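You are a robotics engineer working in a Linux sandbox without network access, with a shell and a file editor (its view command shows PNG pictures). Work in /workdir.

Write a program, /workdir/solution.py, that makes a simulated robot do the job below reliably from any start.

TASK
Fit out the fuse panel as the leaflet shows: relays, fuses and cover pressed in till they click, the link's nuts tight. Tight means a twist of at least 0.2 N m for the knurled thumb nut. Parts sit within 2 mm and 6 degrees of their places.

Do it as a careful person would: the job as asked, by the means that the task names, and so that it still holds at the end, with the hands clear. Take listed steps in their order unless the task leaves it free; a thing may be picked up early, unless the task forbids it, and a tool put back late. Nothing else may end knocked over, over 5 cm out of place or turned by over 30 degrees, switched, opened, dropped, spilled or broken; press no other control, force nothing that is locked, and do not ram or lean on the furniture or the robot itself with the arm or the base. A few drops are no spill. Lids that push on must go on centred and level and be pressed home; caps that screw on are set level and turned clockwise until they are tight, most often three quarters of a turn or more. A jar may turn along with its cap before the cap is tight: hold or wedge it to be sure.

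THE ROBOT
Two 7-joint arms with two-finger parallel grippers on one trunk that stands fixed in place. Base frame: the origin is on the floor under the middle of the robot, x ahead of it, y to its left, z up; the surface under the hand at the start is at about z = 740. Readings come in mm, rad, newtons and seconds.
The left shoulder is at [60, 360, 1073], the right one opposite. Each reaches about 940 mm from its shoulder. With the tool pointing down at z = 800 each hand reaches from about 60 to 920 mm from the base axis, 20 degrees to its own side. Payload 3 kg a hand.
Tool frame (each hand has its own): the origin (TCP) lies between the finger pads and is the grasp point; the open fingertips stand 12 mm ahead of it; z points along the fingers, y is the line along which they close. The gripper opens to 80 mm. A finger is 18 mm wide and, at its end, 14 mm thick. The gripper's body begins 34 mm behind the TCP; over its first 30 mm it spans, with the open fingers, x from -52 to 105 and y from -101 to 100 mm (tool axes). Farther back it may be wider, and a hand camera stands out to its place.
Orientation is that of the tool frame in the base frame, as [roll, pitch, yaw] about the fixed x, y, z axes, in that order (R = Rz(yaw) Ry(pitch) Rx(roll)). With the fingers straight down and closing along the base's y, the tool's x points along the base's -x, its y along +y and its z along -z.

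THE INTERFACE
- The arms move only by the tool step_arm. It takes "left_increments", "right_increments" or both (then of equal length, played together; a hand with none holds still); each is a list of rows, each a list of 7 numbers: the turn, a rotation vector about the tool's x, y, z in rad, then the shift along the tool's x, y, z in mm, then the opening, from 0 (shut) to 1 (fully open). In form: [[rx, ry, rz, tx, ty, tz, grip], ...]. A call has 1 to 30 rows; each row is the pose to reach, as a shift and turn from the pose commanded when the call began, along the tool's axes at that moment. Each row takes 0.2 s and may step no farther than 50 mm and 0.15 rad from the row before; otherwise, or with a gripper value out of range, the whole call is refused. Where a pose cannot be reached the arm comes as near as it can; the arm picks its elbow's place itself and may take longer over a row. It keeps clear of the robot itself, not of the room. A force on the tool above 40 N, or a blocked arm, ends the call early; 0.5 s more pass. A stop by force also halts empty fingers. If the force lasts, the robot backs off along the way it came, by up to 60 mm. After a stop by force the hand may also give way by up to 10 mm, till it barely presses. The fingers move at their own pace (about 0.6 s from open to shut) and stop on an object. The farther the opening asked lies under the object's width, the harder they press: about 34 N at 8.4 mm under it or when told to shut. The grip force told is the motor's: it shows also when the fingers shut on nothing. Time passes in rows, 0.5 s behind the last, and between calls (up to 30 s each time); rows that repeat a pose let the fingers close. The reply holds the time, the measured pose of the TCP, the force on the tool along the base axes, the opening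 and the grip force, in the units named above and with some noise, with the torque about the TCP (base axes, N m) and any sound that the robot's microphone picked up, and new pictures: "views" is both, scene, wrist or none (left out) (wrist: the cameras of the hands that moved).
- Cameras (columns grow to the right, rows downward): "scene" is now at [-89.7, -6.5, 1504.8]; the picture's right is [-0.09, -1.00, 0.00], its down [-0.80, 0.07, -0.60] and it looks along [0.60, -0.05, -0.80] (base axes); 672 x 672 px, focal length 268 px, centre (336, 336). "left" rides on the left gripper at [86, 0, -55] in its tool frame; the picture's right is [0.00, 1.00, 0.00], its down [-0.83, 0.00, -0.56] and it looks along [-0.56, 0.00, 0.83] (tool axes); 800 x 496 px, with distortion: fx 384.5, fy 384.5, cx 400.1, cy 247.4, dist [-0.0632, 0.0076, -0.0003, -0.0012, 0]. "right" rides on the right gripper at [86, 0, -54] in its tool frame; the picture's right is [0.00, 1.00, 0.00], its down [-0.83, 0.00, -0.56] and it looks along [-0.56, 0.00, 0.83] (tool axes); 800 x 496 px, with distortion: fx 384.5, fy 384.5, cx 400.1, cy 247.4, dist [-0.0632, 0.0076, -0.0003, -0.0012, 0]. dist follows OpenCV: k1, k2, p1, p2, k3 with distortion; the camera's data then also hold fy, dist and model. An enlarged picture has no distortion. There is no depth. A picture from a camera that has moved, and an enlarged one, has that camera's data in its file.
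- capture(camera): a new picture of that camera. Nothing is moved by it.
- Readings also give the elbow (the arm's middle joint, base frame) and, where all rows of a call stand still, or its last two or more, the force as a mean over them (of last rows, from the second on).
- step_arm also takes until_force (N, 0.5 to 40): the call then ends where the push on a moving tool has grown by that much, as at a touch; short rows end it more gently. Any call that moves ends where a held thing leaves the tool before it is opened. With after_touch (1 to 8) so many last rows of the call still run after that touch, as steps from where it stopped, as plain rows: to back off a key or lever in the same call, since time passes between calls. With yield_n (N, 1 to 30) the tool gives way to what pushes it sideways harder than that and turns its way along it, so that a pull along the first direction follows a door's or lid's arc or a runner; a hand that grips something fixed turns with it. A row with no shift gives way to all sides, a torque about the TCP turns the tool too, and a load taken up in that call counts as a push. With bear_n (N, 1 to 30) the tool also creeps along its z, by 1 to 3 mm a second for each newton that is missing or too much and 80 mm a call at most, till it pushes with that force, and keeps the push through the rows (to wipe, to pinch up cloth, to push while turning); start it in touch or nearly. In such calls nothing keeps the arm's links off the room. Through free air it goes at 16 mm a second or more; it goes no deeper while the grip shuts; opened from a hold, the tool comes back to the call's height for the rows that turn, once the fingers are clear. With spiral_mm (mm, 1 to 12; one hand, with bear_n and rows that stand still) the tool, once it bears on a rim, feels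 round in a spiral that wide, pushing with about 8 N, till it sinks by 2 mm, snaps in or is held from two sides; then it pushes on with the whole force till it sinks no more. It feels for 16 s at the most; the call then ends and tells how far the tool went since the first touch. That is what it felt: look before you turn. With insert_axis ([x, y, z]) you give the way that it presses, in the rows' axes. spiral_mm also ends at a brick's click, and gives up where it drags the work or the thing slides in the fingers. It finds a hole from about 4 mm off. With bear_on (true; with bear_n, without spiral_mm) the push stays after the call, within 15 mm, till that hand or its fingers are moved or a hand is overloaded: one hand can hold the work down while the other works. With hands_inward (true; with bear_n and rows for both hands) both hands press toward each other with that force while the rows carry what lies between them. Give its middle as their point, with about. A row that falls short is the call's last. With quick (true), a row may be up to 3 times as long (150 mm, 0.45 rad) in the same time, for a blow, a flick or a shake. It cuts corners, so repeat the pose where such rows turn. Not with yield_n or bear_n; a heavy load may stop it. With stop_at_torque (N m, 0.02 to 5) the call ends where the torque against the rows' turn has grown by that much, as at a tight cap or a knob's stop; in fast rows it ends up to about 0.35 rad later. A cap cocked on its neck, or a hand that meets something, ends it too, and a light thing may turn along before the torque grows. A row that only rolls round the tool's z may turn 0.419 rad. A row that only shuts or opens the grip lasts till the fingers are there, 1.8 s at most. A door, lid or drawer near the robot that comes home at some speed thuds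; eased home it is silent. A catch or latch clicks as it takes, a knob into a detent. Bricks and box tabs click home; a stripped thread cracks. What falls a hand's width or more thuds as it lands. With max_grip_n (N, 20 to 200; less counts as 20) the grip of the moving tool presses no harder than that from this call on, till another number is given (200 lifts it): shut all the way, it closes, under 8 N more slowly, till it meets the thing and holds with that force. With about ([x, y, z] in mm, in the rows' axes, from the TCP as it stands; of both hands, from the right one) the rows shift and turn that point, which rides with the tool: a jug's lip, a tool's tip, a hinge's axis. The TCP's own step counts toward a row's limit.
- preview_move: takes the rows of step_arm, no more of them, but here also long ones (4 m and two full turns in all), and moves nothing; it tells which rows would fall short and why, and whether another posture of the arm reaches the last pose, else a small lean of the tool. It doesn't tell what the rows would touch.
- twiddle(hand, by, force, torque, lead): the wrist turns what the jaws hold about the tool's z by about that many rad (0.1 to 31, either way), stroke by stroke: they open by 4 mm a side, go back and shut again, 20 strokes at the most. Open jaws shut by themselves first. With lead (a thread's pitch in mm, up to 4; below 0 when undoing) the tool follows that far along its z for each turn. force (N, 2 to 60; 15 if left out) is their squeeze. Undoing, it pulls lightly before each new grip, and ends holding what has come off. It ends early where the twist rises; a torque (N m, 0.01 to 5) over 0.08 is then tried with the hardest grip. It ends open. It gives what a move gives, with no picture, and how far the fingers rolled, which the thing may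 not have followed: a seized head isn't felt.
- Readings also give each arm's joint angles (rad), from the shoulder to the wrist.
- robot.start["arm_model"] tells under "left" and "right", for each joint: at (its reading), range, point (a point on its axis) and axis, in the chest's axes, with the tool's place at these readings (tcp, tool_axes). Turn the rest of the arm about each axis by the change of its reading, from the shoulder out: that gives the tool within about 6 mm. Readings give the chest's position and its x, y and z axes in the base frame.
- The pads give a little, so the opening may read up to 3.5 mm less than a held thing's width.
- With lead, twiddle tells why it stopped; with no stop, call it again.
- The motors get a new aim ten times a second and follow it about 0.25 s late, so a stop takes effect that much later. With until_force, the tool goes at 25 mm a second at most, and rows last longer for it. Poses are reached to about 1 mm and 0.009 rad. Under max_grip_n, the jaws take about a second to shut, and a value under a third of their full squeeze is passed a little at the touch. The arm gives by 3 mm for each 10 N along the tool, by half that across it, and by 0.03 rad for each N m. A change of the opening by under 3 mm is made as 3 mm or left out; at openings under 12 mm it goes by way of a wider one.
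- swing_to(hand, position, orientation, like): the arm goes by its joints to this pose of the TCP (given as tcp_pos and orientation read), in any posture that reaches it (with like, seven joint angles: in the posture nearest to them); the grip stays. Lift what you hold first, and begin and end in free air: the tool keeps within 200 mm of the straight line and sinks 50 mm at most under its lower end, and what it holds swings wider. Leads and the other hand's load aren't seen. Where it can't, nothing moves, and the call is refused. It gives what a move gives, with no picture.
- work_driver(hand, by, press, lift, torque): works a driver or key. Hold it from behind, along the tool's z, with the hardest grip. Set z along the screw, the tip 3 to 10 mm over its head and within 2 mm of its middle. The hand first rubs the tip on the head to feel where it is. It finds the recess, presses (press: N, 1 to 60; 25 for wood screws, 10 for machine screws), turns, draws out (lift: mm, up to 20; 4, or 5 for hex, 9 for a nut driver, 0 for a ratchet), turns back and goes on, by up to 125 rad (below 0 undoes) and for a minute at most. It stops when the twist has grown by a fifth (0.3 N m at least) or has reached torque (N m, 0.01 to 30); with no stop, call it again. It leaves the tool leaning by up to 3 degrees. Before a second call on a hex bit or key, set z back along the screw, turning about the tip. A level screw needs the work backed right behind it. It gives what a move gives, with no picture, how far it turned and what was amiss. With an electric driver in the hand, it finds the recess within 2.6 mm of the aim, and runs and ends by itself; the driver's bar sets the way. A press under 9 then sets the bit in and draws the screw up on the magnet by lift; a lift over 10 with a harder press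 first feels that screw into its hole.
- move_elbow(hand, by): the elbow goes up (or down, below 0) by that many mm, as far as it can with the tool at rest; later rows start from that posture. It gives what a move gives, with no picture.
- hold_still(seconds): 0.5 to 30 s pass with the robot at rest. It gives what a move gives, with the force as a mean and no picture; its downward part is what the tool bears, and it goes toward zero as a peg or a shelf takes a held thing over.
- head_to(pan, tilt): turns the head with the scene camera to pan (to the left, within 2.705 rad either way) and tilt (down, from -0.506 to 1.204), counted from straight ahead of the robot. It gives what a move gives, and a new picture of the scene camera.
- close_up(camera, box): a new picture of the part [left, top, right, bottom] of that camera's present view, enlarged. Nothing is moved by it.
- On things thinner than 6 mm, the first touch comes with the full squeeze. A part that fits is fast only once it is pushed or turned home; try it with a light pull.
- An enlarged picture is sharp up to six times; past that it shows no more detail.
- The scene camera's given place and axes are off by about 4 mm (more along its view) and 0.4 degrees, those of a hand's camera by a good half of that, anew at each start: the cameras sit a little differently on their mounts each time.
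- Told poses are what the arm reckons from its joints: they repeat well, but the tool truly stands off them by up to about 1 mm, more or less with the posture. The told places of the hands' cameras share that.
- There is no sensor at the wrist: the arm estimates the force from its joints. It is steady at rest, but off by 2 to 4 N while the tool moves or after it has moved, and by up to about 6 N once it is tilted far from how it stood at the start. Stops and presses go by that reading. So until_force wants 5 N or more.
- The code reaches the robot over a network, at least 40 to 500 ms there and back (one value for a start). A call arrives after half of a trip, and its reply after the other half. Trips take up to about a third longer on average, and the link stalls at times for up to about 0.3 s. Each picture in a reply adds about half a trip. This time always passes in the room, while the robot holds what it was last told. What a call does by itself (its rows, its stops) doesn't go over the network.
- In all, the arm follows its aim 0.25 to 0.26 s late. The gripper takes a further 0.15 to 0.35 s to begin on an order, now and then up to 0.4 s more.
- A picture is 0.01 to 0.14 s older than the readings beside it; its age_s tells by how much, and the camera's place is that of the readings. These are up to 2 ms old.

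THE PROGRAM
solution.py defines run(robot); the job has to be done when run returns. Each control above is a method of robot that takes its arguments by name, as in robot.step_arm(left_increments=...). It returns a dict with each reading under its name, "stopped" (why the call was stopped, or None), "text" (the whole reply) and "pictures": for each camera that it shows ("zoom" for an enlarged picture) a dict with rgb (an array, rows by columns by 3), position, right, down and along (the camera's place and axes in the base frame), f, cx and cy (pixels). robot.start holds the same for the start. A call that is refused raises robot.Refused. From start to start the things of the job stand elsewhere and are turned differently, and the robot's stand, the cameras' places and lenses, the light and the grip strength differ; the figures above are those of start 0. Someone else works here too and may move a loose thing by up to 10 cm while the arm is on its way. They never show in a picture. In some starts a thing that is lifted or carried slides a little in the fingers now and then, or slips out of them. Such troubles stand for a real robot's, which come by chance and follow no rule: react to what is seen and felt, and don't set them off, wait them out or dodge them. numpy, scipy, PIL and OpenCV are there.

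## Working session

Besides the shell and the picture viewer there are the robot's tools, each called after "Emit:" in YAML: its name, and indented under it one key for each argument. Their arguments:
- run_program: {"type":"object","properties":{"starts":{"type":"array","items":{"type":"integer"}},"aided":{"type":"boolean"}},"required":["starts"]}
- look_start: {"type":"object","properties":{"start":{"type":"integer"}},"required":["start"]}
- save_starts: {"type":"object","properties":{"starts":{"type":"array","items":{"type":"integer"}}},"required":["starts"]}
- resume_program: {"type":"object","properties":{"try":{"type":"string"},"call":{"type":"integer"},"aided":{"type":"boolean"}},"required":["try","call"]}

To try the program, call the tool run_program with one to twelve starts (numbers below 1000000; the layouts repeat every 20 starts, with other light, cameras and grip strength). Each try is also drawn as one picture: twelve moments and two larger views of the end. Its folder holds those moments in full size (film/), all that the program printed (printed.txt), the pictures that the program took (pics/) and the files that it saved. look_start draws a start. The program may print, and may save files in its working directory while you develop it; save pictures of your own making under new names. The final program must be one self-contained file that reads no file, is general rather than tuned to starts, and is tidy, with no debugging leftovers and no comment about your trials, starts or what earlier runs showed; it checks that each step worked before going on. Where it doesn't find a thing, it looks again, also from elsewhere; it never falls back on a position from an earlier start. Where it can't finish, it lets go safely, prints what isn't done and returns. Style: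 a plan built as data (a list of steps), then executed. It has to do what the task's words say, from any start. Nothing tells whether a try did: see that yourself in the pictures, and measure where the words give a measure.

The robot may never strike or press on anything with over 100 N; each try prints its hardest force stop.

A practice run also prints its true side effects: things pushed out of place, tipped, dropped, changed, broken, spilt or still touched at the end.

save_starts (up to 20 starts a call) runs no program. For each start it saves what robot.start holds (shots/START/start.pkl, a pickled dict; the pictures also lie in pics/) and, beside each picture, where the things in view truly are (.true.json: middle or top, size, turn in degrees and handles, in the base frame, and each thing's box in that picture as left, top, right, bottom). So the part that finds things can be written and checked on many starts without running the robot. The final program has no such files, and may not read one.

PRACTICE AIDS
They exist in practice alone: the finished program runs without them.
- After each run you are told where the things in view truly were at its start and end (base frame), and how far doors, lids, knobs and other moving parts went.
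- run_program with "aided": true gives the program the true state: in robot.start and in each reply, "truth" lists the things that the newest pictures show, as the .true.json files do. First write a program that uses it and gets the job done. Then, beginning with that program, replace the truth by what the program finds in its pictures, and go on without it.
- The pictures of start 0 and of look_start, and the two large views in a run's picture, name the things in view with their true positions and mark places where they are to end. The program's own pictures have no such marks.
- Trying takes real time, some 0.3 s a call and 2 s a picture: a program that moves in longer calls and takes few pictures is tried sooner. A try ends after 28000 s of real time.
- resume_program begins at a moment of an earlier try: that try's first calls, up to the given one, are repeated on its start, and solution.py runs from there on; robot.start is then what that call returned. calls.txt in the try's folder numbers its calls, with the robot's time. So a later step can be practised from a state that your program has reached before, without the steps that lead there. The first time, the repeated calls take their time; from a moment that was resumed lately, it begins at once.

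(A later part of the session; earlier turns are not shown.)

```bash
cd /workdir && cat src/i_handle.py src/h_grasp.py
```

```text
# ---------------------------------------------------------------- picking up, handing over, putting down

TOUCH = 7.0  # the force at which a guarded move ends
BACKS = (0, 15, 30, STANDOFF)


def sight(arm, part, expected, screens, freedom):
    """Where the hand's camera sees a part that should be close to a pose; None if it is not there."""
    shape = part.kind.shape
    pictures = [arm.camera.picture_of_part(shape, expected, 15)]
    steps = [np.zeros(3)] + [way * axis for axis in np.eye(3)[np.array(freedom[:3]) > 1] for way in (3.5, -3.5)]
    fits = fit(shape, [shift(*step) @ expected for step in steps], pictures, screens, part.tint, COARSE[2:], freedom,
               slop=0.01)
    fits += fit(shape, [expected] + [one.pose for one in fits], pictures, screens, part.tint, FINE[1:], freedom, slop=0.01)
    seen = likeliest(fits, expected)
    if seen.amount < PLAIN_TO_SEE:
        return expected
    distance, angle = apart(seen.pose, expected)
    return seen.pose if seen.support > 0.35 and distance < 7 and angle < 0.15 else None


def close_in(arm, part, handle, target):
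    """From the standoff, move in along the fingers and shut them on the part."""
    opening = arm.opening
    if not (arm.glide(backed(target, 27), until_force=TOUCH) and arm.glide(target, until_force=TOUCH)):
        arm.glide(backed(arm.aim, 0.8))
    if apart(arm.tool, target)[0] < 3.5:
        arm.set_fingers(SHUT)
        if EMPTY < arm.gap < handle.width + 2.5:
            return
        arm.set_fingers(opening)
    arm.glide(backed(arm.aim, STANDOFF))
    raise Setback(f'the {arm.name} hand did not get hold of the {part}')


def let_go(arm):
    arm.load = None
    arm.set_fingers(arm.gap + 1 + 2 * RELEASE)
    arm.glide(backed(arm.aim, STANDOFF))


def pick_up(errand, grasp):
    """Check the part's place, grip it and lift it."""
    cell, part = errand.cell, grasp.part
    inspect(grasp.arm, part)
    again = GraspSearch(errand, grasp.arm, part, grasp.handle).breed([grasp], (0.6, 0.4, 0.25))
    grasp = again[0] if again and again[0].cost < grasp.cost + 1 else best_grasp(errand, [part])
    if grasp is None:
        raise Setback(f'there is no way to grip the {part}')
    arm = grasp.arm
    part.mishaps.append(grasp.tool)
    arm.other.park()
    arm.set_fingers(grasp.opening)
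    arm.travel(backed(grasp.tool, STANDOFF), grasp.joints)
    seen = sight(arm, part, part.pose, cell.screens(but=part), (2, 2, 0.1, 0.004, 0.004, 0.01))
    if seen is None:
        raise Setback(f'the {part} has moved')
    target = shift(*(seen - part.pose)[:3, 3]) @ grasp.tool
    close_in(arm, part, grasp.handle, target)
    arm.load, arm.handle, arm.grip = part, grasp.handle, grasp.handle.squared(inverse(seen) @ arm.tool)
    part.pose, part.mishaps = None, []
    arm.glide(raised(arm.aim, 55), step=11)


def meetings(giver, grip):
    """Where both hands can hold the load at once: its pose and the two postures, the best first."""
    cell, count = giver.cell, 4000
    spots = cell.hub() + DICE.uniform(-1, 1, (count, 3)) * (70, 120, 70)
    poses = pose(Rotation.from_quat(DICE.normal(size=(count, 4))).as_matrix(), spots)
    hands = ((giver, giver.grip), (giver.other, grip))
    cost = penalty(cell.inland(spots), 110, 50) + 0.004 * (spots[:, 2] - BENCH_HEIGHT)
    for arm, hold in hands:
        tools = poses @ hold
        cost += (penalty(-tilt_of(tools), -0.8, -2.0) + penalty(-arm.side * tools[:, 1, 2], 0.6, -0.2)
                 + penalty(arm.chain.spare_reach(tools), 80, 20))
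    chosen, joints = np.argsort(cost)[:120], []
    poses, cost, things = poses[chosen], cost[chosen], cell.obstacles()
    for arm, hold in hands:
        room = np.min([hand_boxes(45).gaps(things, backed(poses @ hold, by)).min(1) for by in (0, STANDOFF)], axis=0)
        there, strain = arm.postures(poses @ hold)
        cost += penalty(room, 30, 18) + strain + arm.postures(backed(poses @ hold, STANDOFF))[1]
        joints.append(there)
    balls = [arm.chain.balls(there) for (arm, _), there in zip(hands, joints)]
    cost += penalty(ball_gaps(*balls, giver.chain.ball_radius), 90, 30, 2)
    return [(poses[k], joints[0][k], joints[1][k]) for k in np.argsort(cost)[:5] if cost[k] < BARRED]


def hand_over(errand, giver, final):
    """Hold the part out, and take it with the other hand."""
    taker, part, (_, handle, grip) = giver.other, giver.load, final
    taker.park()
    taker.set_fingers(handle.width + 2 * TAKING)
    for place, givers, takers in meetings(giver, grip):
        with suppress(NoWay):
            giver.travel(place @ giver.grip, givers)
            examine_load(giver)
            if giver.handle is None or errand.handover(giver.handle, giver.grip[None], final, BACKS)[0] >= BARRED:
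                raise Setback(f'the {part} has slid in the fingers')
            taker.travel(backed(giver.load_pose() @ grip, STANDOFF), takers)
            break
    else:
        raise NoWay('the hands find no place to meet')
    seen = sight(taker, part, giver.load_pose(), Boxes(), (3, 3, 3, 0.02, 0.02, 0.02))
    if seen is None:
        raise Setback(f'the {part} is not where it was held out')
    close_in(taker, part, handle, seen @ grip)
    taker.load, taker.handle, taker.grip = part, handle, handle.squared(inverse(seen) @ taker.tool)
    let_go(giver)
    giver.park()


def resting_places(arm):
    """Where and how the load can be put down: cost, its pose, whether it will stay so, and the arm's posture."""
    cell, kind = arm.cell, arm.load.kind
    hand, things = hand_boxes(arm.gap + 1, RELEASE), cell.obstacles()
    spots = tiles(cell.bench, (-180, -150, -120), range(-200, 321, 40)) - 12 * Z
    above = things[things.corners()[:, 2].reshape(-1, 8).max(1) > cell.bench[2, 3] + 2]
    spot_cost = penalty(above.distance(spots + 5 * Z) - min(kind.shape.size, 40), 50, 8, 2)
    for part in cell.lost():
        if part.last_seen is not None:
            spot_cost += 5 * ramp(length((spots - part.last_seen)[:, :2]), 120, 60)
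    for one in cell.arms:
        spot_cost += penalty(one.chain.spare_reach(shift(*spots.T) @ pointing_down()), 60, -200, 4)
    found = []
    for up, extra in [(up, 2.5 * (up[2] < 1 == kind.rests[0][2])) for up in kind.rests] + [(-arm.grip[:3, 2], 6.0)]:
        lying = turn_onto(up, Z)
        foot = kind.shape.solid.at(lying).corners()[:, 2].min()
        drop = max(0.0, foot + 1.0 - hand.at(lying @ arm.grip).corners()[:, 2].min())
        if drop > 15:
            continue
        best = np.argsort(spot_cost)[:8]
        poses = (shift(*(spots[best] + (drop - foot) * Z).T)[:, None] @ turns(np.arange(12) * PI / 6, Z) @ lying).reshape(-1, 4, 4)
        joints, cost = arm.postures(poses @ arm.grip)
        room = (hand.at(arm.grip) + kind.shape.solid).gaps(above, poses).min(1)
        cost += np.repeat(spot_cost[best], 12) + penalty(room, 30, 8) + extra + 0.7 * drop + tilt_of(lying @ arm.grip)
        steady = drop < 1 and extra < 6 and arm.handle is not None
        found += [(cost[k], poses[k], steady, joints[k]) for k in np.argsort(cost)[:3] if cost[k] < BARRED]
    return sorted(found, key=lambda place: place[0])


def put_down(arm):
    """Set the load down on a free part of the bench."""
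    part = arm.load
    arm.other.park()
    for _, place, steady, joints in resting_places(arm):
        with suppress(NoWay):
            arm.travel(raised(place, 40) @ arm.grip, joints)
            break
    else:
        raise NoWay(f'there is no place to put the {part} down')
    arm.glide(raised(place, -3) @ arm.grip, until_force=6)
    arm.glide(raised(arm.aim, 0.6))
    part.pose = arm.cell.rested(part.kind, arm.load_pose())
    let_go(arm)
    if not steady:
        part.lose(part.pose[:3, 3])


def move_on(errand, arm):
    """With a part in the hand: True if it can be fitted as it is held; else pass it on, or put it down."""
    examine_load(arm)
    routes = []
    if arm.handle is not None:
        grips = arm.grip[None]
        routes = [(final[0] + errand.handover(arm.handle, grips, final, BACKS)[0], final)
                  for final in errand.takeovers(arm.other)]
        routes.append((errand.best_seat(arm, arm.handle, arm.grip)[0] - 1, None))
    limit = min(LONG_DETOUR_COST + 2, errand.standing(arm.handle, arm.grip[None])[0] + 1) if routes else 0
    for cost, final in sorted(routes, key=lambda route: route[0])[:4]:
        if cost < limit:
            if final is None:
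                return True
            with suppress(NoWay):
                hand_over(errand, arm, final)
                return False
    put_down(arm)
    return False


def fingertips_on(top, yaws):
    """Tool poses that set the shut fingertips, or their lower edge, on a point; and what their lean costs."""
    ways = list(itertools.product(yaws, LEANS))
    tools = [top @ pointing_down(yaw, tilt) @ shift(8 * np.sign(tilt), 0, -FINGERTIP) for yaw, tilt in ways]
    return np.array(tools), 3 * np.abs([tilt for _, tilt in ways])


def handiest(cell, tools, costs):
    """The arm and the tool pose that do best, counting these costs as well."""
    totals = np.array([arm.postures(tools)[1] + costs for arm in cell.arms])
    if totals.min() >= BARRED:
        raise NoWay('neither hand gets there')
    which, k = np.unravel_index(totals.argmin(), totals.shape)
    return cell.arms[which], tools[k]


def slides(cell, part):
    """Level moves that take a part to where there is room for the fingers, the best first, each as five stages."""
    shape, centre = part.kind.shape, part.pose[:3, 3]
    foot = part.solid().corners()[:, 2].min()
    things = cell.obstacles(but=part).near(centre, 150 + shape.size)
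    things = things[things.corners()[:, 2].reshape(-1, 8).max(1) > foot + 3]
    moves = DICE.uniform(-1, 1, (1500, 3)) * (50, 50, 1.2) * DICE.random((1500, 1)) ** 0.5
    stages = np.stack([shift(*(centre + share * moves * (1, 1, 0)).T) @ turns(share * moves[:, 2], Z) @ shift(*-centre)
                       for share in np.linspace(0.2, 1, 5)], axis=1)
    ends = stages[:, -1] @ part.pose
    low, high = shape.solid.corners().min(0), shape.solid.corners().max(0)
    rooms = [np.full(len(moves), 50.0)]
    for handle in part.kind.handles:
        if abs((part.pose @ handle.frame)[2, 1]) < 0.5:
            needed = Boxes(shift(*(low + high) / 2), (high - low) / 2 + 19 * np.abs(handle.frame[:3, 1]))
            rooms.append(handle.cost + 0.3 * (6 - needed.gaps(things, ends, far=6)[:, 0]))
    least = min(1.5, part.solid().gaps(things).min() - 0.5)
    way = shape.solid.gaps(things, (stages @ part.pose).reshape(-1, 4, 4), far=4).reshape(len(moves), -1).min(1)
    ground = cell.ground().grown((-10, -10, 0))
    afloat = ground.distance(ends[:, :3, 3]) - ground.distance(centre)
    reach = np.max([arm.chain.spare_reach(shift(*ends[:, :3, 3].T) @ pointing_down()) for arm in cell.arms], axis=0)
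    cost = (np.min(rooms, axis=0) + 0.015 * length(moves[:, :2]) + 0.3 * np.abs(moves[:, 2]) + BARRED * (way < least)
            + 2 * ramp(afloat, 0, 4) + 2 * ramp(reach, 40, -60) + BARRED * (length(moves * (1, 1, 20)) < 6))
    return [stages[k] for k in np.argsort(cost)[:6] if cost[k] < BARRED]


def drag(cell, part):
    """Press on a part that cannot be gripped where it lies, and slide it to where it can."""
    part.drags += 1
    inspect(nearer_arm(cell, part.pose[:3, 3]), part)
    body = part.kind.body
    up = np.argmax(np.abs(part.pose[2, :3]))
    top = shift(*apply(part.pose, np.eye(3)[up] * body * np.sign(part.pose[2, up])))
    tools, lean = fingertips_on(top, heading(part.pose @ pose(np.roll(np.eye(3), up + 1, axis=0))) + np.arange(8) * PI / 4)
    things = lowered(cell.obstacles(but=part).near(top[:3, 3], 330))
    for stages in slides(cell, part):
        path = np.r_[np.eye(4)[None], stages][:, None] @ tools
        room = hand_boxes(SHUT).gaps(things, path.reshape(-1, 4, 4), far=4).min(1).reshape(len(path), -1).min(0)
        with suppress(NoWay):
            arm, tool = handiest(cell, tools, lean + penalty(room, 4, 0.5, 2))
            arm.other.park()
            arm.set_fingers(SHUT)
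            arm.travel(raised(tool, 35))
            break
    else:
        raise NoWay(f'there is no way to slide the {part}')
    arm.glide(raised(tool, -2), until_force=5)
    arm.bear(6)
    arm.rub(arm.rows_to(stages[-1] @ arm.aim, 3, 0.06), 6)
    arm.bear(1)
    arm.glide(raised(arm.tool, STANDOFF))
    part.lose(apply(stages[-1], part.pose[:3, 3]))


# ---------------------------------------------------------------- choosing grips

# Every choice is the one of least cost. A cost of BARRED or more rules a choice out.
Grasp = namedtuple('Grasp', 'cost arm part handle genes tool opening joints')
RELEASE = 3.5  # how far each finger opens to let go
TAKING = 5.0  # how far each finger of the hand that takes a part over keeps from it
STEEPEST = 1.15  # how far the hand may lean at a pick
HANDOVER_COST, DETOUR_COST, LONG_DETOUR_COST = 1.5, 4.0, 7.0


def penalty(value, good, least, weight=1.0):
    """Nothing for a good value, more and more toward the least that will do, and BARRED under that."""
    short = (good - value) / (good - least)
    return weight * np.maximum(short, 0) ** 2 + BARRED * (short > 1)


def tilt_of(tools):
    return np.arccos(np.clip(-tools[..., 2, 2], -1, 1))


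def lowered(boxes):
    """Touching something from above does little harm, so the fingers may come closer that way."""
    return boxes.at(shift(z=-1.5))


class Errand:
    """What it costs to bring a part to its seat from any grip on it."""

    def __init__(self, cell, kind, seat):
        self.cell, self.kind, self.seat = cell, kind, seat
        self.seats = cell.panel @ seat @ kind.twins
        self.things = lowered(cell.obstacles().near(self.seats[0, :3, 3], 300))
        self.finals = {arm: self.final_grips(arm) for arm in cell.arms}

    def fitting(self, arm, handle, grips):
        """The cost of fitting the part with each grip, for each of the seat's twins."""
        cost = np.full((len(grips), len(self.seats)), 2.0 * BARRED)
        tilt = tilt_of(grips)
        grip_cost = (penalty(-tilt, 0, -max(self.kind.tilts) - 0.25, 3) + penalty(handle.contact(grips), 140, 10, 3)
                     + handle.cost)
        if handle.round:
            grip_cost += penalty(-np.abs(inverse(grips)[:, 0, 3]), 0, -6, 8)
        possible = np.nonzero((grip_cost < BARRED) & bool(handle.overlaps))[0]
        if len(possible):
            tools = (self.seats[None] @ grips[possible, None]).reshape(-1, 4, 4)
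            gap = hand_boxes(handle.width, RELEASE).gaps(self.things, tools, far=5).min(1)
            reach = np.minimum(*(arm.chain.spare_reach(raised(tools, z)) for z in (0, 50)))
            cost[possible] = grip_cost[possible, None] + (penalty(gap, 4, 1) + penalty(reach, 30, 0, 1.5)).reshape(
                len(possible), -1)
        return cost

    def best_seat(self, arm, handle, grip):
        """The cost of fitting the part with this grip, the twin to use, and the arm's posture there."""
        joints, cost = arm.postures(self.seats @ grip)
        cost += self.fitting(arm, handle, grip[None])[0]
        return cost.min(), cost.argmin(), joints[cost.argmin()]

    def final_grips(self, arm):
        """The grips from above: (cost of fitting the part, handle, grip), the cheapest first."""
        found = []
        for handle in self.kind.handles:
            if handle.overlaps:
                grips = handle.from_above(self.kind.tilts)
                if handle.round:
                    grips = self.kind.twins[:, None] @ grips[:1]
                grips = grips.reshape(-1, 4, 4)
                cost = self.fitting(arm, handle, grips)
                within = cost < BARRED
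                if within.any():
                    cost[within] += arm.postures((self.seats[None] @ grips[:, None])[within])[1]
                found += [(value, handle, grip) for value, grip in zip(cost.min(1), grips)]
        return sorted(found, key=lambda final: final[0])

    def handover(self, handle, grips, final, backs=(0,)):
        """The cost of taking the part with a final grip from a hand that holds it with these grips."""
        _, theirs, grip = final
        taker = hand_boxes(theirs.width, TAKING).at(grip)
        giver = hand_boxes(handle.width, RELEASE)
        pairs = [(back, 0) for back in backs] + [(0, back) for back in backs[1:]]
        gap = np.min([giver.gaps(taker.at(grip @ shift(z=-b) @ inverse(grip)), backed(grips, a), far=5).min(1)
                      for a, b in pairs], axis=0)
        angle = np.arccos(np.clip(grips[:, :3, 2] @ grip[:3, 2], -1, 1))
        return HANDOVER_COST + penalty(gap, 5, 1.5, 1.5) + penalty(angle, 1.4, 0.95) + 0.3 * ramp(angle, 2.3, PI)

    def takeovers(self, arm):
        """The final grips worth offering to this arm, each with what remains to be paid after it."""
        able = [final for final in self.finals[arm] if final[0] < BARRED]
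        if able or not np.array_equal(self.kind.rests[0], Z):
            return able[:24]
        return [(DETOUR_COST, handle, grip) for _, handle, grip in self.finals[arm] if tilt_of(grip) < 0.3][:12]

    def standing(self, handle, grips):
        """The cost of standing the part upright on the bench with these grips, and taking it anew."""
        foot = self.kind.shape.solid.corners()[:, 2].min()
        above = apply(grips, hand_boxes(handle.width, RELEASE).corners())[..., 2].min(1) - foot
        return DETOUR_COST + penalty(above, 8, 1) + tilt_of(grips) + BARRED * (self.kind.rests[0][2] < 1)

    def onward(self, arm, handle, grips):
        """The cost of the rest of the way, once the part is held with these grips."""
        cost = np.minimum(self.fitting(arm, handle, grips).min(1), self.standing(handle, grips).clip(0, LONG_DETOUR_COST))
        for final in self.takeovers(arm.other):
            open_to = (cost > final[0] + HANDOVER_COST) & (grips[:, :3, 2] @ final[2][:3, 2] < 0.6)
            if open_to.any():
                cost[open_to] = np.minimum(cost[open_to], final[0] + self.handover(handle, grips[open_to], final))
        return cost


class GraspSearch:
    """Breeds ways to pick a part up by one of its handles.

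    A way's genes are: the tilt about the closing line, the shifts along the tool's x and z, the turn
    about a round handle, which side the camera is on, two small turns and a shift away from the
    square grip, and the room between each finger and the part.
    """
    SPREAD = np.array([0.25, 2.5, 2.5, 0.3, 0, 0.07, 0.07, 0.8, 1.0])

    def __init__(self, errand, arm, part, handle):
        self.errand, self.arm, self.part, self.handle = errand, arm, part, handle
        near = errand.cell.obstacles(but=part).near(part.pose[:3, 3], 330)
        self.things = lowered(near + handle.avoid.at(part.pose))
        self.own = part.solid()

    def first_genes(self, count):
        size = max(self.handle.face)
        genes = DICE.uniform([-PI, -size - 4, -size - 12, -PI, 0, 0, 0, 0, 2],
                             [PI, size + 4, size + 2, PI, 2, 0, 0, 0, 7], (count, 9))
        genes[:, 3] *= self.handle.round
        genes[:, 4] = genes[:, 4] // 1
        genes[:, 5:7] = DICE.normal(0, 0.15, (count, 2)) * (DICE.random((count, 1)) < 0.4)
        return genes

    def offspring(self, parents, count, scale):
        genes = parents[DICE.integers(len(parents), size=count)]
        genes = genes + DICE.normal(size=genes.shape) * self.SPREAD * scale * (DICE.random(genes.shape) < 0.5)
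        genes[:, 5:8] *= DICE.random((count, 3)) > 0.15
        genes[:, 3] *= self.handle.round
        genes[:, 8] = genes[:, 8].clip(1.5, 8)
        return np.r_[parents, genes]

    def poses(self, genes):
        """The square grips in the part's frame, and the poses that the tool really takes."""
        tilt, x, z, spin, flip, lean, twist, y, _ = genes.T
        grips = turns(spin, Z) @ self.handle.frame @ turns(tilt, Y) @ shift(x, 0, z) @ turns(flip * PI, Z)
        return grips, self.part.pose @ grips @ shift(0, y, 6) @ turns(lean, X) @ turns(twist, Z) @ shift(z=-6)

    def room(self, tools, openings):
        """How far the hand keeps from other things on its way in, and the open fingers from the part."""
        pads = [tools @ way @ shift(y=y / 2) for way in (np.eye(4), HALF_TURN) for y in (openings, self.handle.width)]
        one = finger()
        gaps = [one.gaps(self.things, p, far=5) for p in pads]
        gaps += [one[:1].gaps(self.things, backed(p, 15), far=5) for p in pads[::2]]
        gaps += [HAND_BODY.gaps(self.things + self.own, backed(tools, by), far=8) - 3 for by in (0, STANDOFF)]
        return np.hstack(gaps).min(1), np.hstack([one.gaps(self.own, p, far=5) for p in pads[::2]]).min(1)

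    def rank(self, genes, keep):
        """The best of these genes with their costs and postures; the dearer tests are run on the better ones only."""
        arm, handle = self.arm, self.handle
        genes = genes[tilt_of(self.poses(genes)[1]) < STEEPEST]
        grips, tools = self.poses(genes)
        hold = penalty(handle.contact(inverse(self.part.pose) @ tools), 130, 28, 2.5)
        cost = (handle.cost + hold + penalty(-tilt_of(tools), 0, -STEEPEST, 1.5)
                + penalty(arm.chain.spare_reach(tools), 30, 0, 1.5)
                + penalty(-length(genes[:, 5:7]), 0, -0.45, 8) + penalty(-np.abs(genes[:, 7]), 0, -4, 3))
        for tool in self.part.mishaps:
            cost += 3 * ramp(length(rotation_vector(inverse(tool) @ tools)), 0.5, 0.1)
        chosen = np.nonzero(cost < BARRED)[0][:1500]
        if len(chosen):
            others, own = self.room(tools[chosen], handle.width + 2 * genes[chosen, 8])
            cost[chosen] += penalty(others, 4.5, 1.2, 3) + penalty(own, 4.5, 1.2, 2)
            chosen = chosen[cost[chosen] < BARRED]
            # A small hold leaves room for the other hand, so that alone does not sieve a way out.
            chosen = chosen[np.argsort((cost - hold)[chosen] * (chosen >= keep))[:9 * keep]]
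        if len(chosen):
            cost[chosen] += self.errand.onward(arm, handle, grips[chosen])
            chosen = chosen[np.argsort(cost[chosen])[:2 * keep]]
            joints, strain = arm.postures(tools[chosen])
            cost[chosen] += strain
            best = np.argsort(cost[chosen])[:keep]
            return [Grasp(cost[k], arm, self.part, handle, genes[k], tools[k], handle.width + 2 * genes[k, 8], q)
                    for k, q in zip(chosen[best], joints[best])]
        return []

    def breed(self, grasps, scales):
        for scale in scales:
            if grasps:
                grasps = self.rank(self.offspring(np.array([grasp.genes for grasp in grasps]), 250, scale), 20)
        return grasps


def best_grasp(errand, parts):
    """The cheapest way to pick up one of these parts, or None."""
    lines = []
    for handle, part, arm in itertools.product(errand.kind.handles, parts, errand.cell.arms):
        least = handle.cost + (handle.cost if handle.overlaps else HANDOVER_COST)
        if not any(grasps and grasps[0].cost < least + 0.3 for _, grasps in lines):
            search = GraspSearch(errand, arm, part, handle)
            lines.append((search, search.breed(search.rank(search.first_genes(12000), 30), [1.2])))
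    for count, scales in ((5, (1.0, 0.7)), (2, (0.6, 0.4, 0.25))):
        lines = sorted((line for line in lines if line[1]), key=lambda line: line[1][0].cost)[:count]
        lines = [(search, search.breed(grasps, scales)) for search, grasps in lines]
    return min((grasps[0] for _, grasps in lines if grasps[0].cost < BARRED), key=lambda grasp: grasp.cost, default=None)
```

```bash
cd /workdir && cat src/e_arms.py src/g_cell.py
```

```text
# ---------------------------------------------------------------- moving the arms

class Setback(Exception):
    """Something did not work out; the step is taken up again from what is seen then."""


class NoWay(Setback):
    """A move was not begun, for want of a clear way."""


STAND = Boxes.spanning([(-350, 190), (-520, 520), (0, 745)], [(-140, -40), (-50, 50), (745, 1560)])
UNSEEN_BENCH = Boxes.spanning([(250, 1500), (-900, 900), (0, 850)])
UNSEEN_WALL = Boxes.spanning([(-900, 1500), (-400, 0), (0, 2000)])
UNSEEN_LEAFLET = Boxes.spanning([(135, 360), (-330, 290), (0, 10)]) + Boxes(
    shift(135, -20) @ turn(0.47 * Y) @ shift(40, 0, 150), (40, 310, 150))
SHUT, WIDE = 0.0, 80.0
BARRED = 100.0
STANDOFF = 45.0
MOST_BORNE, STIFFNESS = 30.0, 2.2  # N, and N for each mm


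def backed(tool, by):
    return tool @ shift(z=-by)


def seat_error(pictures, mount, opening):
    """By pictures of the fingers: how well they are seen, and how far the camera sits from where it is said to."""
    told = pictures[0].told
    for picture in pictures:
        picture.told, picture.robot_boxes = told, Boxes()
    offsets = itertools.product(np.arange(-7.5, 8, 2.5), np.arange(-7.5, 8, 2.5), np.arange(-12, 13, 3))
    guesses, marks = [told @ shift(*offset) @ inverse(mount) for offset in offsets], finger_marks(opening)
    rough = fit(marks, guesses, pictures, windows=(2, 1.5, 1), freedom=(3, 3, 3, 1e-4, 1e-4, 1e-4), slop=0.01)
    best = fit(marks, [one.pose for one in rough[:12]], pictures, windows=FINE,
               freedom=(3, 3, 3, 0.002, 0.002, 0.002), slop=0.01)[0]
    return best.support, inverse(mount) @ inverse(best.pose) @ told


class Camera:
    """One of the three cameras."""

    def __init__(self, cell, name):
        data = cell.robot.start['pictures'][name]
        self.cell, self.name, self.lens = cell, name, Lens()
        self.f, self.centre = data['f'], np.array([data['cx'], data['cy']])
        self.size = np.array(data['rgb'].shape[1::-1])
        self.barrel = data['dist'][0] if 'dist' in data else 0.0
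        self.last_told = told_pose(data)

    def pose(self):
        return self.last_told

    def close_up(self, points):
        """An enlarged picture that just takes in these points."""
        slant = project(self.pose(), 1.0, 0.0, points)[0].clip(-1.5, 1.5)
        pixels = self.centre + self.f * slant * (1 + self.barrel * (slant ** 2).sum(1, keepdims=True))
        low, high = pixels.min(0).clip(0, self.size), pixels.max(0).clip(0, self.size)
        half = self.size / 2 * np.clip(((high - low) / self.size).max(), 1 / 6, 0.96)
        middle = np.clip((low + high) / 2, half + 1, self.size - half - 1)
        box = np.r_[middle - half, middle + half].round().astype(int).tolist()
        data = self.cell.robot.close_up(camera=self.name, box=box)['pictures']['zoom']
        return Picture(data, self.lens, self.cell.robot_boxes(self))

    def picture_of_part(self, shape, p, margin=10.0):
        return self.close_up(shape.solid.grown(margin).at(p).corners())

    def picture_of(self, centre, radius, height=20.0):
        """A close-up of a round patch of about that height."""
        angles = np.arange(8) * PI / 4
        return self.close_up(centre + np.c_[radius * np.cos(angles), radius * np.sin(angles), [height, -height] * 4])


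class HandCamera(Camera):
    def __init__(self, arm):
        super().__init__(arm.cell, arm.name)
        self.arm = arm
        self.mount = inverse(arm.tool) @ self.last_told

    def pose(self):
        return self.arm.tool @ self.mount

    def tool_in(self, picture):
        return picture.told @ inverse(self.mount)

    def calibrate(self):
        """Learn how the camera really sits, from where it sees the open fingers."""
        arm, best = self.arm, 0.5
        for yaw in (0, 0.8, -0.8):
            arm.travel(arm.parking @ turn(yaw * Z))
            self.lens.error, known = np.eye(4), self.lens.error
            pictures = [self.picture_of(apply(arm.tool, (0, side * (arm.gap / 2 + 6), 0)), 20, 13) for side in (1, -1)]
            support, error = seat_error(pictures, self.mount, arm.gap)
            best, self.lens.error = (support, error) if support > best else (best, known)
            if best > 0.7:
                return


class Arm:
    """One arm: its readings, what it holds, and moves that keep clear of everything known."""

    def __init__(self, cell, name):
        start = cell.robot.start
        self.cell, self.name, self.side = cell, name, 1 if name == 'left' else -1
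        self.chain = Chain(start['arm_model'][name], pose(np.transpose(start['chest axes']), start['chest position']))
        self.aim = None  # the pose commanded, which the tool follows to within a millimetre
        self.read(start)
        self.opening = self.gap
        self.camera = HandCamera(self)
        self.other = None
        self.load = self.handle = self.grip = None  # a part, what it is held by, and the tool's pose in its frame
        self.parking = shift(350, 40 + 410 * self.side, 1050) @ pointing_down()

    def read(self, reply):
        orientation = Rotation.from_euler('xyz', reply[f'{self.name}_orientation']).as_matrix()
        self.tool = pose(orientation, reply[f'{self.name}_tcp_pos'])
        if self.aim is None or np.any(np.array(apart(self.aim, self.tool)) > (2.2, 0.03)):
            self.aim = self.tool
        self.joints = np.array(reply[f'{self.name}_joint angles'])
        self.gap, self.force = reply[f'{self.name}_finger_gap'], np.array(reply[f'{self.name}_ft_force'])

    def boxes(self):
        """The hand and its load, in the tool frame."""
        load = self.load.kind.shape.solid.at(inverse(self.grip)) if self.load else Boxes()
        return hand_boxes(self.gap) + load

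    def load_pose(self):
        return self.tool @ inverse(self.grip)

    def link_clearance(self, joints, with_other=True):
        """For each posture, how far the links keep from the room, the leaflet and the other arm."""
        balls, radius = self.chain.balls(joints), self.chain.ball_radius
        big = self.cell.furniture()
        if with_other:
            big += self.other.boxes().at(self.other.tool)
        clear = (big.distance(balls) - radius).min(1)
        if with_other:
            theirs = self.other.chain.balls(self.other.joints)[0]
            clear = np.minimum(clear, ball_gaps(balls, theirs, radius))
        return clear

    def clearance(self, joints):
        """For each posture, how far the whole arm and its load keep from everything."""
        tools, other = self.chain.tools(joints), self.other
        things = self.cell.obstacles() + other.boxes().at(other.tool)
        hand = self.boxes()
        theirs = apply(inverse(tools), other.chain.balls(other.joints)[0])
        return np.min([hand.gaps(things, tools, far=25).min(1), self.link_clearance(joints),
                       (hand.distance(theirs) - other.chain.ball_radius).min(1)], axis=0)

    def postures(self, targets, with_other=False):
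        """The best posture for each target, and its cost: low for an easy one with room to spare."""
        joints, usable = self.chain.postures(targets, SWIVELS)
        clear = self.link_clearance(joints.reshape(-1, 7), with_other).reshape(usable.shape)
        cost = (0.3 * np.abs(SWIVELS) + ramp(clear, 60, 0) ** 2 * 2 + ramp(self.chain.slack(joints), 0.45, 0.1) ** 2
                + BARRED * (~usable | (clear < 10)))
        best = np.arange(len(cost)), cost.argmin(1)
        return joints[best], cost[best]

    def way_is_clear(self, a, b):
        joints = np.linspace(a, b, 3 + int(np.abs(a - b).max() / 0.05))
        if self.load:
            over_bench = self.cell.inland(self.chain.tools(joints)[:, :3, 3])
            if over_bench.min() < min(30, over_bench[0] - 10, over_bench[-1] - 10):
                return False
        clear = self.clearance(joints)
        return clear.min() > max(1.0, min(20.0, 0.8 * clear[0], 0.8 * clear[-1]))

    def ways_to(self, goal):
        """Series of postures that end at the goal, the shortest first."""
        ends = np.array([self.joints, goal] * 2)
        tools = self.chain.tools(ends)
        middle = (tools[:2, :3, 3].mean(0) + self.cell.hub() + (0, 100 * self.side, 0)) / 2
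        aims = np.array([raised(tools[0], 70), raised(tools[1], 70), backed(tools[2], 110), backed(tools[3], 110)])
        beside, reached = self.chain.solve(aims, ends)
        reached &= self.chain.slack(beside) > 0.05
        homes, cost = self.postures([shift(*middle[:2], z) @ pointing_down(yaw)
                                     for z, yaw in ((900, 0), (960, 1.5), (960, -1.5), (1040, 0))] + [self.parking], True)
        stages = [beside[::2][reached[::2]], homes[cost < BARRED], beside[1::2][reached[1::2]]]
        ways = [[self.joints] + [q for q in chosen if q is not None] + [goal]
                for chosen in itertools.product(*([None, *stage] for stage in stages))]
        return sorted(ways, key=lambda way: np.linalg.norm(np.diff(way, axis=0), axis=1).sum() + 0.3 * len(way))

    def swing(self, target, joints, tries=2):
        orientation = Rotation.from_matrix(target[:3, :3]).as_euler('xyz')
        try:
            reply = self.cell.call('swing_to', hand=self.name, position=target[:3, 3].tolist(),
                                   orientation=orientation.tolist(), like=joints.tolist())
        except NoWay:
            if not tries:
                raise
            halfway = (self.joints + joints) / 2
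            self.swing(self.chain.tools(halfway)[0], halfway, tries - 1)
            return self.swing(target, joints, tries - 1)
        if reply['stopped']:
            raise Setback(f'the {self.name} arm was stopped: {reply["stopped"]}')
        self.aim = target

    def get_clear(self):
        """If the hand is close to anything, draw it back or lift it, whichever frees it better."""
        if self.clearance(self.joints[None])[0] < 4:
            aims = np.array([backed(self.tool, STANDOFF), raised(self.tool, STANDOFF)])
            joints, _ = self.chain.solve(aims, [self.joints] * 2)
            self.glide(aims[np.argmax(self.clearance(joints) + (3, 0))], until_force=20)

    def travel(self, target, joints=None):
        """Go through free air to the target, into the best posture or into one like the given."""
        if joints is None:
            (joints,), (cost,) = self.postures([target], True)
            reached = cost < BARRED
        else:
            (joints,), (reached,) = self.chain.solve(target[None], [joints])
        if not reached:
            raise NoWay(f'the {self.name} arm has no posture for its next pose')
        self.get_clear()
        checked = {}
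        for way in self.ways_to(joints):
            for a, b in zip(way, way[1:]):
                key = a.tobytes() + b.tobytes()
                if key not in checked:
                    checked[key] = self.way_is_clear(a, b)
                if not checked[key]:
                    break
            else:
                for between in way[1:-1]:
                    self.swing(self.chain.tools(between)[0], between)
                return self.swing(target, joints)
        raise NoWay(f'the {self.name} arm finds no clear way')

    def park(self):
        if apart(self.tool, self.parking)[0] > 10:
            self.travel(self.parking)

    def play(self, sixes, **options):
        """Run rows, given as shifts and turns of the tool from its present aim."""
        rows = [[*map(float, six[3:]), *map(float, six[:3]), float(self.opening / WIDE)] for six in sixes]
        aim = self.aim @ nudge(sixes[-1])
        reply = self.cell.call('step_arm', **{f'{self.name}_increments': rows}, **options)
        self.aim = self.tool if reply['stopped'] or 'bear_n' in options else aim
        return reply

    def rows_to(self, target, step, angle_step=0.1):
        distance, angle = apart(self.aim, target)
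        count = int(np.clip(np.ceil(max(distance / step, angle / angle_step)), 1, 30))
        return np.arange(1, count + 1)[:, None] / count * as_six(inverse(self.aim) @ target)

    def glide(self, target, step=25.0, **options):
        """Go straight to the target; True unless something ended the move early."""
        return not self.play(self.rows_to(target, step), **options)['stopped']

    def set_fingers(self, opening):
        self.opening = float(np.clip(opening, SHUT, WIDE))
        self.play([np.zeros(6)])

    def rub(self, sixes, force, **options):
        """Run rows while pushing straight down with this force."""
        self.play(sixes, bear_n=force, insert_axis=(-self.tool[2, :3]).tolist(), **options)

    def bear(self, force):
        """Push straight down, giving way sideways; beyond what the arm regulates, the rest comes from its springiness."""
        self.rub(np.zeros((7, 6)), min(force, MOST_BORNE), yield_n=2)
        if force > MOST_BORNE:
            self.play([np.r_[-self.tool[2, :3] * (force - MOST_BORNE) / STIFFNESS, 0, 0, 0]] * 3)

    def wiggle(self, force, radius):
        """Go round in a small level circle while pushing down."""
        across, angles = unit(np.cross(self.tool[2, :3], Y)), np.linspace(0, 3 * PI, 15)[:, None]
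        ring = radius * (np.cos(angles) * across + np.sin(angles) * np.cross(across, self.tool[2, :3]))
        self.rub(np.r_[np.c_[ring, 0 * ring], np.zeros((1, 6))], force)

    def viewpoints(self, centre, distance):
        """Tool poses from which the camera sees the point, with postures and costs."""
        tools = []
        for yaw, (tilt, slant), more in itertools.product(np.arange(12) * PI / 6, VIEW_ANGLES, (1.0, 1.35, 2.0)):
            sight = distance * more * np.array([-np.sin(slant), 0, np.cos(slant)])
            tool = pointing_down(yaw, tilt)
            tools.append(shift(*(centre - apply(tool, self.camera.mount[:3, 3] + sight))) @ tool)
        tools = np.array(tools)
        joints, cost = self.postures(tools, True)
        eyes, things = apply(tools, self.camera.mount[None, :3, 3])[:, 0], self.cell.obstacles()
        cost += 2.5 * (np.linalg.norm(eyes - centre, axis=1) / distance - 1)
        cost += BARRED * (self.boxes().gaps(things, tools).min(1) < 22)
        cost += 3.0 * np.array([things.hide(centre[None] + 8 * Z, eye)[0] for eye in eyes])
        return tools, joints, cost, unit(eyes - centre)


def ball_gaps(balls, theirs, radius):
    gaps = np.linalg.norm(balls[..., :, None, :] - theirs[..., None, :, :], axis=-1) - radius[:, None] - radius
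    return gaps.min((-1, -2))


SWIVELS = (0.0, 0.35, -0.35, 0.75, -0.75)
VIEW_ANGLES = ((0.0, 0.45), (-0.3, 0.5))  # the tool's tilt, and the angle of the line of sight to the tool's axis


# ---------------------------------------------------------------- the workplace

SPOT = Boxes.spanning([(-8, 8), (-8, 8), (-1, 1)])
PLAIN_FIRST = ('green', 'yellow', 'orange', 'red', 'blue', 'black', 'grey', 'clear')
RECOGNISED = 0.5
EMPTY = 3.0  # fingers that shut closer than this hold nothing
ON_BENCH = (30, 30, 1.5, 1e-4, 1e-4, 1)


def total(groups):
    return sum(groups, Boxes())


def rims(shape):
    """Thin boxes along the four sides of a plate."""
    x, y, z = shape.solid.halves[0]
    return Boxes([shift(x, 0, z), shift(-x, 0, z), shift(0, y, z), shift(0, -y, z)], [(0, y, z)] * 2 + [(x, 0, z)] * 2)


class Cell:
    """The robot, the bench and everything on it."""

    def __init__(self, robot, parts):
        self.robot, self.parts = robot, parts
        self.arms = self.left, self.right = Arm(self, 'left'), Arm(self, 'right')
        self.left.other, self.right.other = self.right, self.left
        self.scene = Camera(self, 'scene')
        self.bench = self.panel = self.rack = self.board = self.leaflet = None
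        self.moved = set()  # the shapes of those among them that have left their places
        self.clicked = False

    def call(self, control, **arguments):
        """Use a control, take in the readings, and notice a click or a part that has left a hand."""
        try:
            reply = getattr(self.robot, control)(**arguments)
        except self.robot.Refused as refusal:
            raise NoWay(f'{control} was refused: {refusal}')
        self.clicked |= 'snap' in reply['text']
        for arm in self.arms:
            arm.read(reply)
        if reply['stopped'] and 'as much as was asked' not in reply['stopped'] and any(arm.load for arm in self.arms):
            self.call('hold_still', seconds=0.6)
        for arm in self.arms:
            if arm.load and arm.gap < EMPTY and not arm.other.opening < EMPTY < arm.other.gap:
                part, arm.load = arm.load, None
                part.lose(arm.tool[:3, 3])
                raise Setback(f'the {part} slipped out of the {arm.name} hand')
        return reply

    def holder(self, part):
        return next((arm for arm in self.arms if arm.load is part), None)

    def hub(self):
        """A place over the bench that both hands reach well."""
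        return np.array([450, 0, 900]) if self.bench is None else np.array([self.bench[0, 3] - 130, -20, 900])

    def inland(self, points):
        """How far behind the bench's front edge the points are."""
        return apply(inverse(self.bench), points)[..., 0] - WORK_AREA[0][0]

    def robot_boxes(self, camera):
        return total((fingers(arm.gap) if camera is arm.camera else arm.boxes()).at(arm.tool) for arm in self.arms)

    def furniture(self):
        """The big things; where one has not been seen yet, all the room that it may take."""
        if self.bench is None:
            arm = self.right
            outmost = min(arm.boxes().at(arm.tool).corners()[:, 1].min(),
                          (arm.chain.balls(arm.joints)[0, :, 1] - arm.chain.ball_radius).min())
            return STAND + UNSEEN_BENCH + UNSEEN_WALL.at(shift(y=min(-530, outmost - 10)))
        leaflet = UNSEEN_LEAFLET.at(self.bench) if self.leaflet is None else LEAFLET.solid.at(self.leaflet)
        return STAND + (BENCH + ROOM).at(self.bench) + leaflet

    def fixtures(self):
        return [(shape, p) for shape, p in ((PANEL, self.panel), (RACK, self.rack), (BOARD, self.board))
                if p is not None]

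    def placed(self, but=None):
        """The parts whose places are known, apart from those in the hands."""
        return [part for part in self.parts if part.pose is not None and part is not but]

    def obstacles(self, but=None):
        return (self.furniture() + total(shape.solid.at(p) for shape, p in self.fixtures())
                + total(part.solid() for part in self.placed(but)))

    def parts_in_view(self, but=None):
        return total(part.kind.shape.opaque.at(part.pose) for part in self.placed(but))

    def screens(self, but=None):
        """What may hide a part from a camera."""
        return total(shape.opaque.at(p) for shape, p in self.fixtures()) + self.parts_in_view(but)

    def lost(self):
        return [part for part in self.parts if part.pose is None and not self.holder(part)]

    def ground(self):
        return BENCH.at(self.bench) + total(shape.solid[:1].at(p) for shape, p in self.fixtures())

    def set_panel(self, p):
        self.panel = p
        for part in self.parts:
            if part.seat is not None:
                part.pose = p @ part.seat

    # ---- finding the fixtures

    def spot_panel(self, pictures):
        """The panel's rough place, by its black blocks in the scene camera's picture."""
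        (score, p), = places(patches(pictures, 'black'), PANEL.solid[1:7], shift(z=BENCH_HEIGHT),
                             ((300, 1000), (-500, 300)), (17,), yaws=np.arange(-12, 13) * 0.04, count=1, rim=22)
        if score < 0.3:
            raise Setback('the panel is not in sight')
        self.bench = raised(p, -17)

    def find_fixture(self, shape, colour, patch, height, pictures, near):
        """Fit a flat thing that lies within a hand's width of a pose."""
        area = [(-130 - half, 130 + half) for half in shape.solid.halves[0, :2]]
        found = places(patches(pictures, colour), patch, near, area, (height,), np.arange(-0.45, 0.46, 0.03), count=2)
        guesses = [raised(p, -height) @ shift(x, y) for _, p in found for x in (-4, 0, 4) for y in (-4, 0, 4)]
        best = fit(shape, guesses, pictures, self.parts_in_view(), colour, freedom=ON_BENCH)[0]
        if best.support < 0.35:
            raise Setback('the panel or one of the boards is not made out')
        return best.pose

    def find_panel(self, pictures):
        near = self.bench if self.panel is None else self.panel
        self.set_panel(self.find_fixture(PANEL, 'black', PANEL.solid[1:7], 20, pictures, near))

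    def find_board(self, shape, side, pictures):
        return self.find_fixture(shape, 'wood', shape.solid[:1], 6, pictures, self.bench @ shift(-20, 255 * side))

    def find_leaflet(self, pictures):
        """First its lower edge, then its ends."""
        flat = dict(freedom=FLAT, slop=1.5)
        guesses = [self.bench @ shift(x, -30) @ turn(yaw * Z)
                   for x in range(120, 200, 6) for yaw in np.arange(-5, 6) * 0.03]
        fits = fit(LEAFLET, guesses, pictures, windows=(4, 3, 2, 1), **flat)
        guesses = [one.pose @ shift(y=y) for one in distinct(fits, 2) for y in range(-130, 131, 5)]
        self.leaflet = fit(LEAFLET, guesses, pictures, windows=(3, 2, 1, 0.7), **flat)[0].pose

    # ---- finding the parts

    def accounted_for(self):
        """The things that could be taken for a part, as far as they are known."""
        fixed = total((shape.solid[1:] + rims(shape)).at(p) for shape, p in self.fixtures())
        parts = total(part.solid() for part in self.placed())
        return (fixed + parts).grown(1.5) + LEAFLET.solid.at(self.leaflet).grown(6)

    def pick_out(self, wanted, pictures, area):
        """Give as many of the wanted parts as these pictures show in an area of the bench their poses."""
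        for colour in PLAIN_FIRST:
            missing = [part for part in wanted if part.colour == colour and part.pose is None]
            if missing and colour == 'clear':
                self.pick_out_cover(missing[0], pictures, area)
            elif missing:
                self.pick_out_colour(missing, pictures, area)

    def pick_out_colour(self, missing, pictures, area):
        colour = missing[0].colour
        kinds = list({part.kind.name: part.kind for part in self.parts if part.colour == colour}.values())
        views = patches(pictures, colour, self.accounted_for(), outlined=colour in ('black', 'grey'))
        for score, spot in places(views, SPOT, self.bench, area, (6, 14, 22, 32, 46), count=len(missing) + 6, rim=30):
            showing = [picture for picture in pictures if picture.shows(spot[:3, 3])]
            taken = total(part.solid() for part in self.placed()).distance(spot[:3, 3]) < 2
            if score < 0.12 or all(part.pose is not None for part in missing):
                return
            if taken or len(showing) < 2:
                continue
            centre, screens = centre_of([view for view in views if view.picture in showing], spot[:3, 3], 20), self.screens()
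            fits = {kind: recognise(kind, colour, centre, showing, screens, self.ground()) for kind in kinds}
            kind = max(kinds, key=lambda kind: fits[kind].support)
            p = fits[kind].pose
            free = self.obstacles().distance(p[:3, 3]) > 0
            share = colour_share(kind, colour, p, showing, screens)
            if fits[kind].support > RECOGNISED and share > 0.25 and free:
                for part in [part for part in missing if part.kind is kind and part.pose is None][:1]:
                    part.pose = self.rested(kind, p)

    def rested(self, kind, p):
        """The pose, let down or lifted onto the ground if it is close to that."""
        above = height_over(self.ground(), kind.shape, p)
        return raised(p, -above) if above < 1.5 else p

    def pick_out_cover(self, cover, pictures, area):
        known, screens = self.accounted_for() + PANEL.solid[:1].at(self.panel), self.screens()
        fits = []
        for lying, (half_x, half_z) in ((np.eye(4), COVER_KIND.body[::2]), (turn(PI / 2 * Y), COVER_KIND.body[::-2])):
            found = lid_places(pictures, half_x, 75, self.bench, area, 2 * half_z + 3, known)
            guesses = [p @ shift(x, y, z - half_z) @ turn(tilt * X) @ lying for _, p in found
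                       for z, tilt in ((-3, 0), (3, 0), (0, 0.04), (0, -0.04))
                       for x, y in ((0, 0), (3, 0), (-3, 0), (0, 4), (0, -4))]
            fits += fit(COVER, guesses, pictures, screens, windows=COARSE[2:])
            best = max(fits, key=lambda one: one.evidence)
            if best.support > 0.45:
                break
        if best.support > 0.4:
            p = max((best.pose, best.pose @ HALF_TURN), key=lambda p: label_share(p, pictures))
            cover.pose = self.rested(cover.kind, p)


def label_share(cover, pictures):
    """How yellow the place of the cover's label is, in the picture that shows it best."""
    points = apply(cover, np.array(list(itertools.product([-22.2], np.linspace(-22, 22, 23), np.linspace(-4, 6, 6)))))
    likes = []
    for picture in pictures:
        pixels = picture.project(points)[0]
        if unit(picture.pose[:3, 3] - points.mean(0)) @ cover[:3, 0] < -0.25 and picture.inside(pixels).mean() > 0.6:
            likes.append((sample(picture.likeness('yellow'), pixels) * picture.inside(pixels)).mean())
    return max(likes, default=0.08)
```

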